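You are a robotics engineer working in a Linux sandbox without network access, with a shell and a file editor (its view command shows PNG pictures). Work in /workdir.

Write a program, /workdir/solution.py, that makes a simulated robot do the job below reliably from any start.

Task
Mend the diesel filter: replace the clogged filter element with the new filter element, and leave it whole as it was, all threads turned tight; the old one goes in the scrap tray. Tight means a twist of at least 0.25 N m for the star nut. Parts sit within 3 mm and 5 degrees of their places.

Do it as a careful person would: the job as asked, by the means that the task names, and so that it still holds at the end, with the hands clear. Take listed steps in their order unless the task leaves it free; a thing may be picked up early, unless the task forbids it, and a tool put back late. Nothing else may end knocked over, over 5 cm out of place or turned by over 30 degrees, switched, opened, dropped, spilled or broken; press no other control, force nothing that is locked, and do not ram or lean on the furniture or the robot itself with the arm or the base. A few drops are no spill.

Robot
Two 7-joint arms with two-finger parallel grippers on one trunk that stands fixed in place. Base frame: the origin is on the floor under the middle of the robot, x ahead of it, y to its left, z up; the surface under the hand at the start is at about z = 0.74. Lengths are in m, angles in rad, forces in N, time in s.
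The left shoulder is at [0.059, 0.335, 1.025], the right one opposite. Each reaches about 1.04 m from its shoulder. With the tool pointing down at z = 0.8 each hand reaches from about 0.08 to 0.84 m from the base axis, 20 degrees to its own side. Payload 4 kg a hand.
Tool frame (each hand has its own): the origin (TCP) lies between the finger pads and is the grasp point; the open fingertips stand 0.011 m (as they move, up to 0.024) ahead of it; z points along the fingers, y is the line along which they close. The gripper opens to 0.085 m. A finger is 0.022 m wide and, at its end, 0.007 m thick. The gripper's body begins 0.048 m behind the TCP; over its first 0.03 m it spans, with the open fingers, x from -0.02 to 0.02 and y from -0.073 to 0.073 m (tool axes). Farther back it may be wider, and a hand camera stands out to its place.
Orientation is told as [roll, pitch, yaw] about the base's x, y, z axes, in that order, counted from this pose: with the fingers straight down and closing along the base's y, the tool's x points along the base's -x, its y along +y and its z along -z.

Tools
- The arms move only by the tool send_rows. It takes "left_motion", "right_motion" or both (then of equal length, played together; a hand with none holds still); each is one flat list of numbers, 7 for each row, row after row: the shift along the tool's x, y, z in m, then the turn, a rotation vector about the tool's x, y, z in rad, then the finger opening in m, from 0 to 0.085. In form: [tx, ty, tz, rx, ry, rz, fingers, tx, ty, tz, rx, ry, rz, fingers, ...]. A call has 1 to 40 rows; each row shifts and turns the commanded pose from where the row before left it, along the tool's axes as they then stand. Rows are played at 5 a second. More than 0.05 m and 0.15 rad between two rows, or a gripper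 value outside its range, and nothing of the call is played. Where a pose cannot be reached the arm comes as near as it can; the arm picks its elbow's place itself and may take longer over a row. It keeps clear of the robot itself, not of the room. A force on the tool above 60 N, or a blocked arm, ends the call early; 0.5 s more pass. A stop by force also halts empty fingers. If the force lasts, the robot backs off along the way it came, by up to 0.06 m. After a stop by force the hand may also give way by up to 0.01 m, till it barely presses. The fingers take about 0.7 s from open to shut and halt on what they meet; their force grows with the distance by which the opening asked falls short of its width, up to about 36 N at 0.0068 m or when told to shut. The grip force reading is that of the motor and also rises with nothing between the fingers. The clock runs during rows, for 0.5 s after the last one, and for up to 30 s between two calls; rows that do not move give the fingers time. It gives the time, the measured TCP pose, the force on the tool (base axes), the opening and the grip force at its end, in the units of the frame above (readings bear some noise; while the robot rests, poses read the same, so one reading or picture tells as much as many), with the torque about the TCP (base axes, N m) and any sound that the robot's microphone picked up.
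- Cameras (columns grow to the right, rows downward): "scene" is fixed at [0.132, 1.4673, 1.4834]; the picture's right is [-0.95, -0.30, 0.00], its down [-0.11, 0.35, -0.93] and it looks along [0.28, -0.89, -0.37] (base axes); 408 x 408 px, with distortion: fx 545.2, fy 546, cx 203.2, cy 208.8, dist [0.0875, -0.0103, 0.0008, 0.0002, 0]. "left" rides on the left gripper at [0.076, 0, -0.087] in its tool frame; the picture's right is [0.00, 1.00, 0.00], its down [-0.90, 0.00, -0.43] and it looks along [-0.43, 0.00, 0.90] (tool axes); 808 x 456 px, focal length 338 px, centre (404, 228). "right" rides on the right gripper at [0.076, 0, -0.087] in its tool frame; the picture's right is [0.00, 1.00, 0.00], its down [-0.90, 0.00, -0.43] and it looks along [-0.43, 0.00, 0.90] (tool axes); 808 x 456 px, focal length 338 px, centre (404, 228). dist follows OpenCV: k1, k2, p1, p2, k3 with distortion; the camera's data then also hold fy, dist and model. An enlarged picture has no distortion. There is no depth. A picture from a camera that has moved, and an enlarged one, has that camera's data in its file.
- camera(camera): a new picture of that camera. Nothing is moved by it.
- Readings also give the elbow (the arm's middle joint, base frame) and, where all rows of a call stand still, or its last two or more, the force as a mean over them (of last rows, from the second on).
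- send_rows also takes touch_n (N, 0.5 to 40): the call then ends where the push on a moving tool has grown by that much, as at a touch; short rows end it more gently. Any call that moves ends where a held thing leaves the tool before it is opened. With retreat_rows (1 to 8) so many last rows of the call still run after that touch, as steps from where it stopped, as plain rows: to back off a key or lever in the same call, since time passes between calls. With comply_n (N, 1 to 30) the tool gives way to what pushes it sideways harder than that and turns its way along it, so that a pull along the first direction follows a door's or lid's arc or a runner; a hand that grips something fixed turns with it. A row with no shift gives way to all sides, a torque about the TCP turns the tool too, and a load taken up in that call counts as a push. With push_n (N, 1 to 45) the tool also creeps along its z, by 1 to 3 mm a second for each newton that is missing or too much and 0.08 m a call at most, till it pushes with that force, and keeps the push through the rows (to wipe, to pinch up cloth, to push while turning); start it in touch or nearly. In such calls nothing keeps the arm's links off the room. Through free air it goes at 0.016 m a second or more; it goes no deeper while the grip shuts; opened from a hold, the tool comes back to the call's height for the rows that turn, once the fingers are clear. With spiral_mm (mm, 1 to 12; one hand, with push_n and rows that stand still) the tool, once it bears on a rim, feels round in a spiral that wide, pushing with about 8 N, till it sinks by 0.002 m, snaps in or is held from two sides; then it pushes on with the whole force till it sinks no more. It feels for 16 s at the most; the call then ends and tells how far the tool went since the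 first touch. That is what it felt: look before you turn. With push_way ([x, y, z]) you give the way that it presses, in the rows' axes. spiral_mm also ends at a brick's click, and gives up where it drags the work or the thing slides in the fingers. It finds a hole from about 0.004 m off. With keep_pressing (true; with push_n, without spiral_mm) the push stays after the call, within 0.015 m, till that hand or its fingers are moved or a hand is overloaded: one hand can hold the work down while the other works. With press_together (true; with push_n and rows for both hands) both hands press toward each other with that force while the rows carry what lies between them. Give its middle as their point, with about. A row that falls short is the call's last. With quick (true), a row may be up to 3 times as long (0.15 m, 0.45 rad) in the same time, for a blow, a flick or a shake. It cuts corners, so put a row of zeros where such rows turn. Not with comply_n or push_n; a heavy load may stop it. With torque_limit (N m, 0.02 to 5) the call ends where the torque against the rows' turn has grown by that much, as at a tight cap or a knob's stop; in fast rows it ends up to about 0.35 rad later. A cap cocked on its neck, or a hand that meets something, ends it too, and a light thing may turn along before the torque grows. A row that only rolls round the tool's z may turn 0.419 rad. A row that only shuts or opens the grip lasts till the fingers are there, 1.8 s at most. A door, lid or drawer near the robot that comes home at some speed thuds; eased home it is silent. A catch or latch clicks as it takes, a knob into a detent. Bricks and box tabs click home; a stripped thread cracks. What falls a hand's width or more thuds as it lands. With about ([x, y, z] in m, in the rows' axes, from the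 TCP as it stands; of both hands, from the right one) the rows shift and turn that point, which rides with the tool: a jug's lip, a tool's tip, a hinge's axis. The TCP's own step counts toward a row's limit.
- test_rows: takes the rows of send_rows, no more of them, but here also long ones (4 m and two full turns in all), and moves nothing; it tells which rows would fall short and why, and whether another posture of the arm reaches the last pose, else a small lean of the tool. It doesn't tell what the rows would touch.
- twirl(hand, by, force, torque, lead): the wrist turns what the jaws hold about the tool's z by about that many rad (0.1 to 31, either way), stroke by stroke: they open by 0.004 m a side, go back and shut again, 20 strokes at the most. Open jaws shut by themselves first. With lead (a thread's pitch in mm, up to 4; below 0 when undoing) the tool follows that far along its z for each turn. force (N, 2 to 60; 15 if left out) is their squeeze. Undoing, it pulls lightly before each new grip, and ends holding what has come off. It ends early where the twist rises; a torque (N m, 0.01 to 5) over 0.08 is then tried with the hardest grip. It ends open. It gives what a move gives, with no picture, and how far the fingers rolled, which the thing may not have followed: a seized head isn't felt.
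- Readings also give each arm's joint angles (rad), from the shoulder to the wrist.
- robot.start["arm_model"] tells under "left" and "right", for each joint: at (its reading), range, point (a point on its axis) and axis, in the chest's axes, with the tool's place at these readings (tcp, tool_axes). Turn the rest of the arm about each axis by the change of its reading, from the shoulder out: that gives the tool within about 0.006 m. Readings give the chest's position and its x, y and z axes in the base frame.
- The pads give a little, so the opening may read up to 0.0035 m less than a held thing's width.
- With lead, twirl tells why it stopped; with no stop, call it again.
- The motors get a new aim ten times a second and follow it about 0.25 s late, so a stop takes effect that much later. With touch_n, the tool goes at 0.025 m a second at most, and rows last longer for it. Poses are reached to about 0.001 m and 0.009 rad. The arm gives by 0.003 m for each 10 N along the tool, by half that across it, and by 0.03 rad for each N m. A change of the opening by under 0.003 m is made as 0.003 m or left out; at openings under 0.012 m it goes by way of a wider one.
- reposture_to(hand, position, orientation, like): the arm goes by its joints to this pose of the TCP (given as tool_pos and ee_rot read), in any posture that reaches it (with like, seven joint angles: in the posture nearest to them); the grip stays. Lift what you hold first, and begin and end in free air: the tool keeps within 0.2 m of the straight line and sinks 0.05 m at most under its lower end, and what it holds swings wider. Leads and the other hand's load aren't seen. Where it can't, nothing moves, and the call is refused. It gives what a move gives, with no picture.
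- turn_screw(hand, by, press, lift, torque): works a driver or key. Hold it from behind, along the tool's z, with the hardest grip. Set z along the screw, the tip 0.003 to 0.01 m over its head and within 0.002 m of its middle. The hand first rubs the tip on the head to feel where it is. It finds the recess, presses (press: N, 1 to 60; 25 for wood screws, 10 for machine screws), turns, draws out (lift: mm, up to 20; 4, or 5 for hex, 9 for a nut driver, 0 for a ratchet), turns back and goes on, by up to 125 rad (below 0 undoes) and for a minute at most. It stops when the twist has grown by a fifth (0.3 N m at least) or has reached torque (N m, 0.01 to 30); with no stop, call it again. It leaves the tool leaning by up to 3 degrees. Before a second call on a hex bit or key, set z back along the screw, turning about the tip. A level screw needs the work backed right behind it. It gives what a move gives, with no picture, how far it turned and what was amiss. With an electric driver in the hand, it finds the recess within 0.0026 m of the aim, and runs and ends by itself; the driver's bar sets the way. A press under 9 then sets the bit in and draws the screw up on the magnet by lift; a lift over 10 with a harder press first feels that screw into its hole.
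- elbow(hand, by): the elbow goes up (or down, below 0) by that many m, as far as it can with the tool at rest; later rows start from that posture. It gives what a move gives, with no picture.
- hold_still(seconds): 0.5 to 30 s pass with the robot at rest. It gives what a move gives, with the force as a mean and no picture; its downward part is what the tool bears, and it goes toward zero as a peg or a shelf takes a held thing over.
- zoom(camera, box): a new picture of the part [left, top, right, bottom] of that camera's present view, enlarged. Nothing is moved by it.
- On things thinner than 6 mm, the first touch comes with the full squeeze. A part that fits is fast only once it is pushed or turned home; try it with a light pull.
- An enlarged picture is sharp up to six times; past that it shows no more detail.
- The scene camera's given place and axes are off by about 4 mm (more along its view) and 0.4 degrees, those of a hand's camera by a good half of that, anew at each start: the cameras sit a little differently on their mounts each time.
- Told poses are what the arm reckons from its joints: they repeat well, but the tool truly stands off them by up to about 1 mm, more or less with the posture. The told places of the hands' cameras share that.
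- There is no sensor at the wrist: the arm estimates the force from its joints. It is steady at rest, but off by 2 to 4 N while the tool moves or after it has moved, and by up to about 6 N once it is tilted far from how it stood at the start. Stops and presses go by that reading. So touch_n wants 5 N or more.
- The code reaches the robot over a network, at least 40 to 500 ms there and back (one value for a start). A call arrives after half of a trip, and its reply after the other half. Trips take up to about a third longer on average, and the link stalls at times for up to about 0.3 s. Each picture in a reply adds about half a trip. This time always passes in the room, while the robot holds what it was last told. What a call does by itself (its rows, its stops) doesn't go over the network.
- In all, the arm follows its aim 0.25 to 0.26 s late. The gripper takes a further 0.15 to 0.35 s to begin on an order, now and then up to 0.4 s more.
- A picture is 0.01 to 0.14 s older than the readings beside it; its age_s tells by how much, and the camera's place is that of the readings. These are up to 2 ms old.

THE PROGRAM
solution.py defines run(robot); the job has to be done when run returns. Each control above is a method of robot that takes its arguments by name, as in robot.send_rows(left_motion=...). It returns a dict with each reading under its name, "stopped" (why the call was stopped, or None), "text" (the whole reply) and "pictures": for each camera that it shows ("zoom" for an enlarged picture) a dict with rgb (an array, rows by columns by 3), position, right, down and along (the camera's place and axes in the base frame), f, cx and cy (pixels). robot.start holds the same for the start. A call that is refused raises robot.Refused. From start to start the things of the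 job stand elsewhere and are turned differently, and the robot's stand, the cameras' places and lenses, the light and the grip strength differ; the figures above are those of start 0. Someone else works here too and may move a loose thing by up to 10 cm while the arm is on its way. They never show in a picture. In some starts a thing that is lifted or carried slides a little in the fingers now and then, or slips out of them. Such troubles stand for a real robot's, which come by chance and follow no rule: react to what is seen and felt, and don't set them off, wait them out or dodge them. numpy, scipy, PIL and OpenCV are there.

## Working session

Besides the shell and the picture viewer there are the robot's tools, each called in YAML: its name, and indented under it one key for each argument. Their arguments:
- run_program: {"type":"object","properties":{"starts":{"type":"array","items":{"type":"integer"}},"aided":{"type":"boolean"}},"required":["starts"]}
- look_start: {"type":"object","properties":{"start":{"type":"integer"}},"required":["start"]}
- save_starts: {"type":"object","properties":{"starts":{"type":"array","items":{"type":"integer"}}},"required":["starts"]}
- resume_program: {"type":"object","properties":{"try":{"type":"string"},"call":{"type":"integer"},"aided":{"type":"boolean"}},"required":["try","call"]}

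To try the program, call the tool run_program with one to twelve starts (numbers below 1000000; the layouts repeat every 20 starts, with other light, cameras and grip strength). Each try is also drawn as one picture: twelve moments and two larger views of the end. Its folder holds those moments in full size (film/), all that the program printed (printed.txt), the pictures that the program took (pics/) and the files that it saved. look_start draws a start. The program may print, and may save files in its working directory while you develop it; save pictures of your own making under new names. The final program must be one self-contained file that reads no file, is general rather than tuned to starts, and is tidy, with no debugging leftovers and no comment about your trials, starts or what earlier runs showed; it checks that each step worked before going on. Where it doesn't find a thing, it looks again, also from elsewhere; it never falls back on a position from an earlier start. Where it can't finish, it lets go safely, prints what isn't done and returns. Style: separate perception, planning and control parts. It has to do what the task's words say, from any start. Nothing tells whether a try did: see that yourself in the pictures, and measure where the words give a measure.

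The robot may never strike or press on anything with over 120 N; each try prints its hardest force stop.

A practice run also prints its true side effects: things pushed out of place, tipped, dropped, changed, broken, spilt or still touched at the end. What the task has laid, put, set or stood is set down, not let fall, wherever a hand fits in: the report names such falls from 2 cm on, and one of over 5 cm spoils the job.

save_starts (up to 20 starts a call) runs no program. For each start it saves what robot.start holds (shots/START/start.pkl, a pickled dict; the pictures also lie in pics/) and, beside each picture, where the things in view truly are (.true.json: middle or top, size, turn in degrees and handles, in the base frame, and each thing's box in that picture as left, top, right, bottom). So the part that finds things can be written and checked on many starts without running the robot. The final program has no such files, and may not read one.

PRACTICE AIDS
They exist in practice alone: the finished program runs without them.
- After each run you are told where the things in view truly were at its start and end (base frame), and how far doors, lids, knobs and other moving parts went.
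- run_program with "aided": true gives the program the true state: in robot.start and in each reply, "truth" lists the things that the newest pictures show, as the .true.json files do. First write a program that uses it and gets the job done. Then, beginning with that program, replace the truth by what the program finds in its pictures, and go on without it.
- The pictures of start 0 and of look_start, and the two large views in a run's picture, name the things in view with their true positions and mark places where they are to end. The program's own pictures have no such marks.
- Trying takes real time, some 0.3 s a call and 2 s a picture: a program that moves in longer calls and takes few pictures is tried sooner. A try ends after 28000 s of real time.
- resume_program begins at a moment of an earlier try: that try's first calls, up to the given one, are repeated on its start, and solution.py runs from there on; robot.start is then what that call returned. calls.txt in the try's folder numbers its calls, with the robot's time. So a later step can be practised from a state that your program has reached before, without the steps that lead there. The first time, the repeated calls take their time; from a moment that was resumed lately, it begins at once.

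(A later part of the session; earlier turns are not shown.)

View /workdir/pics/m.jpg

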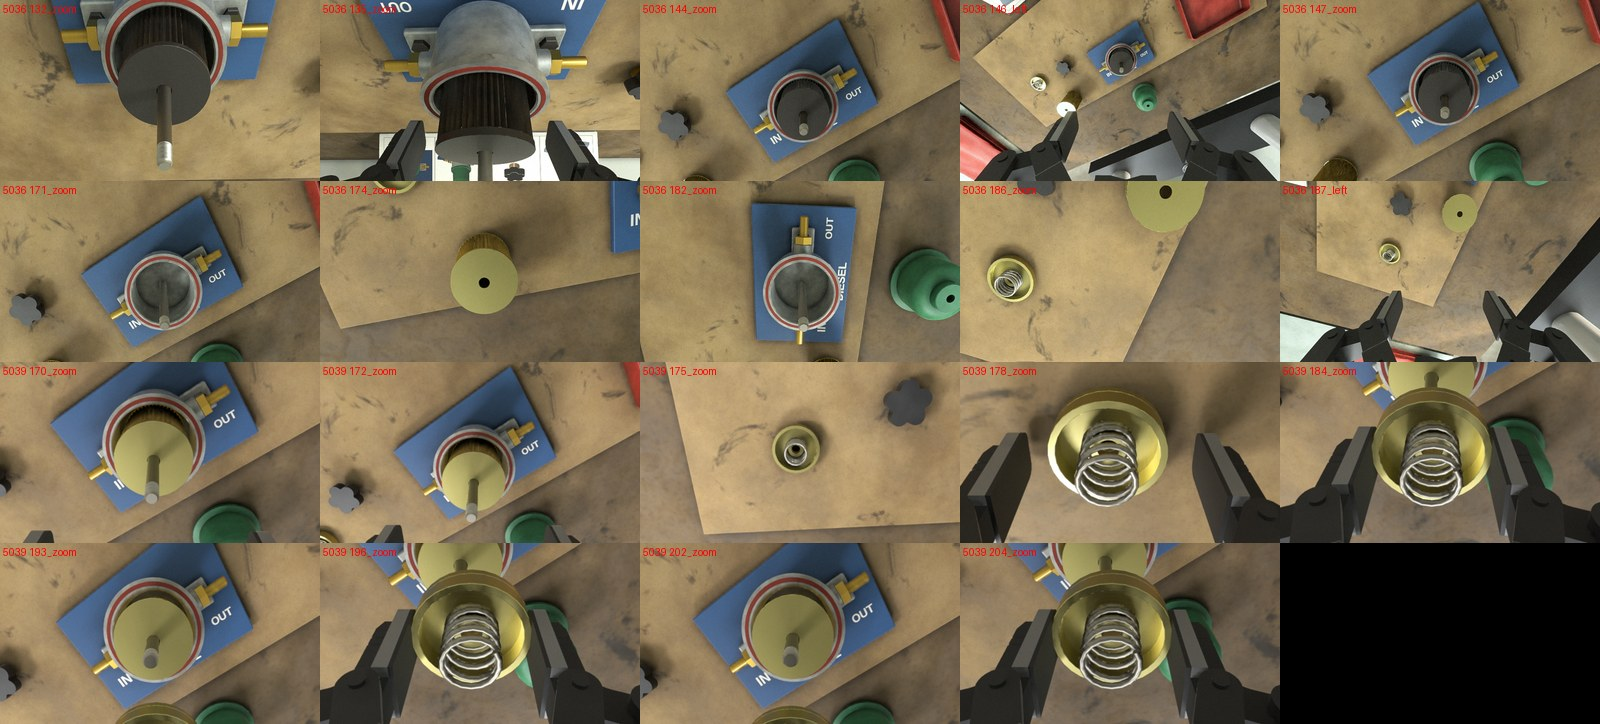

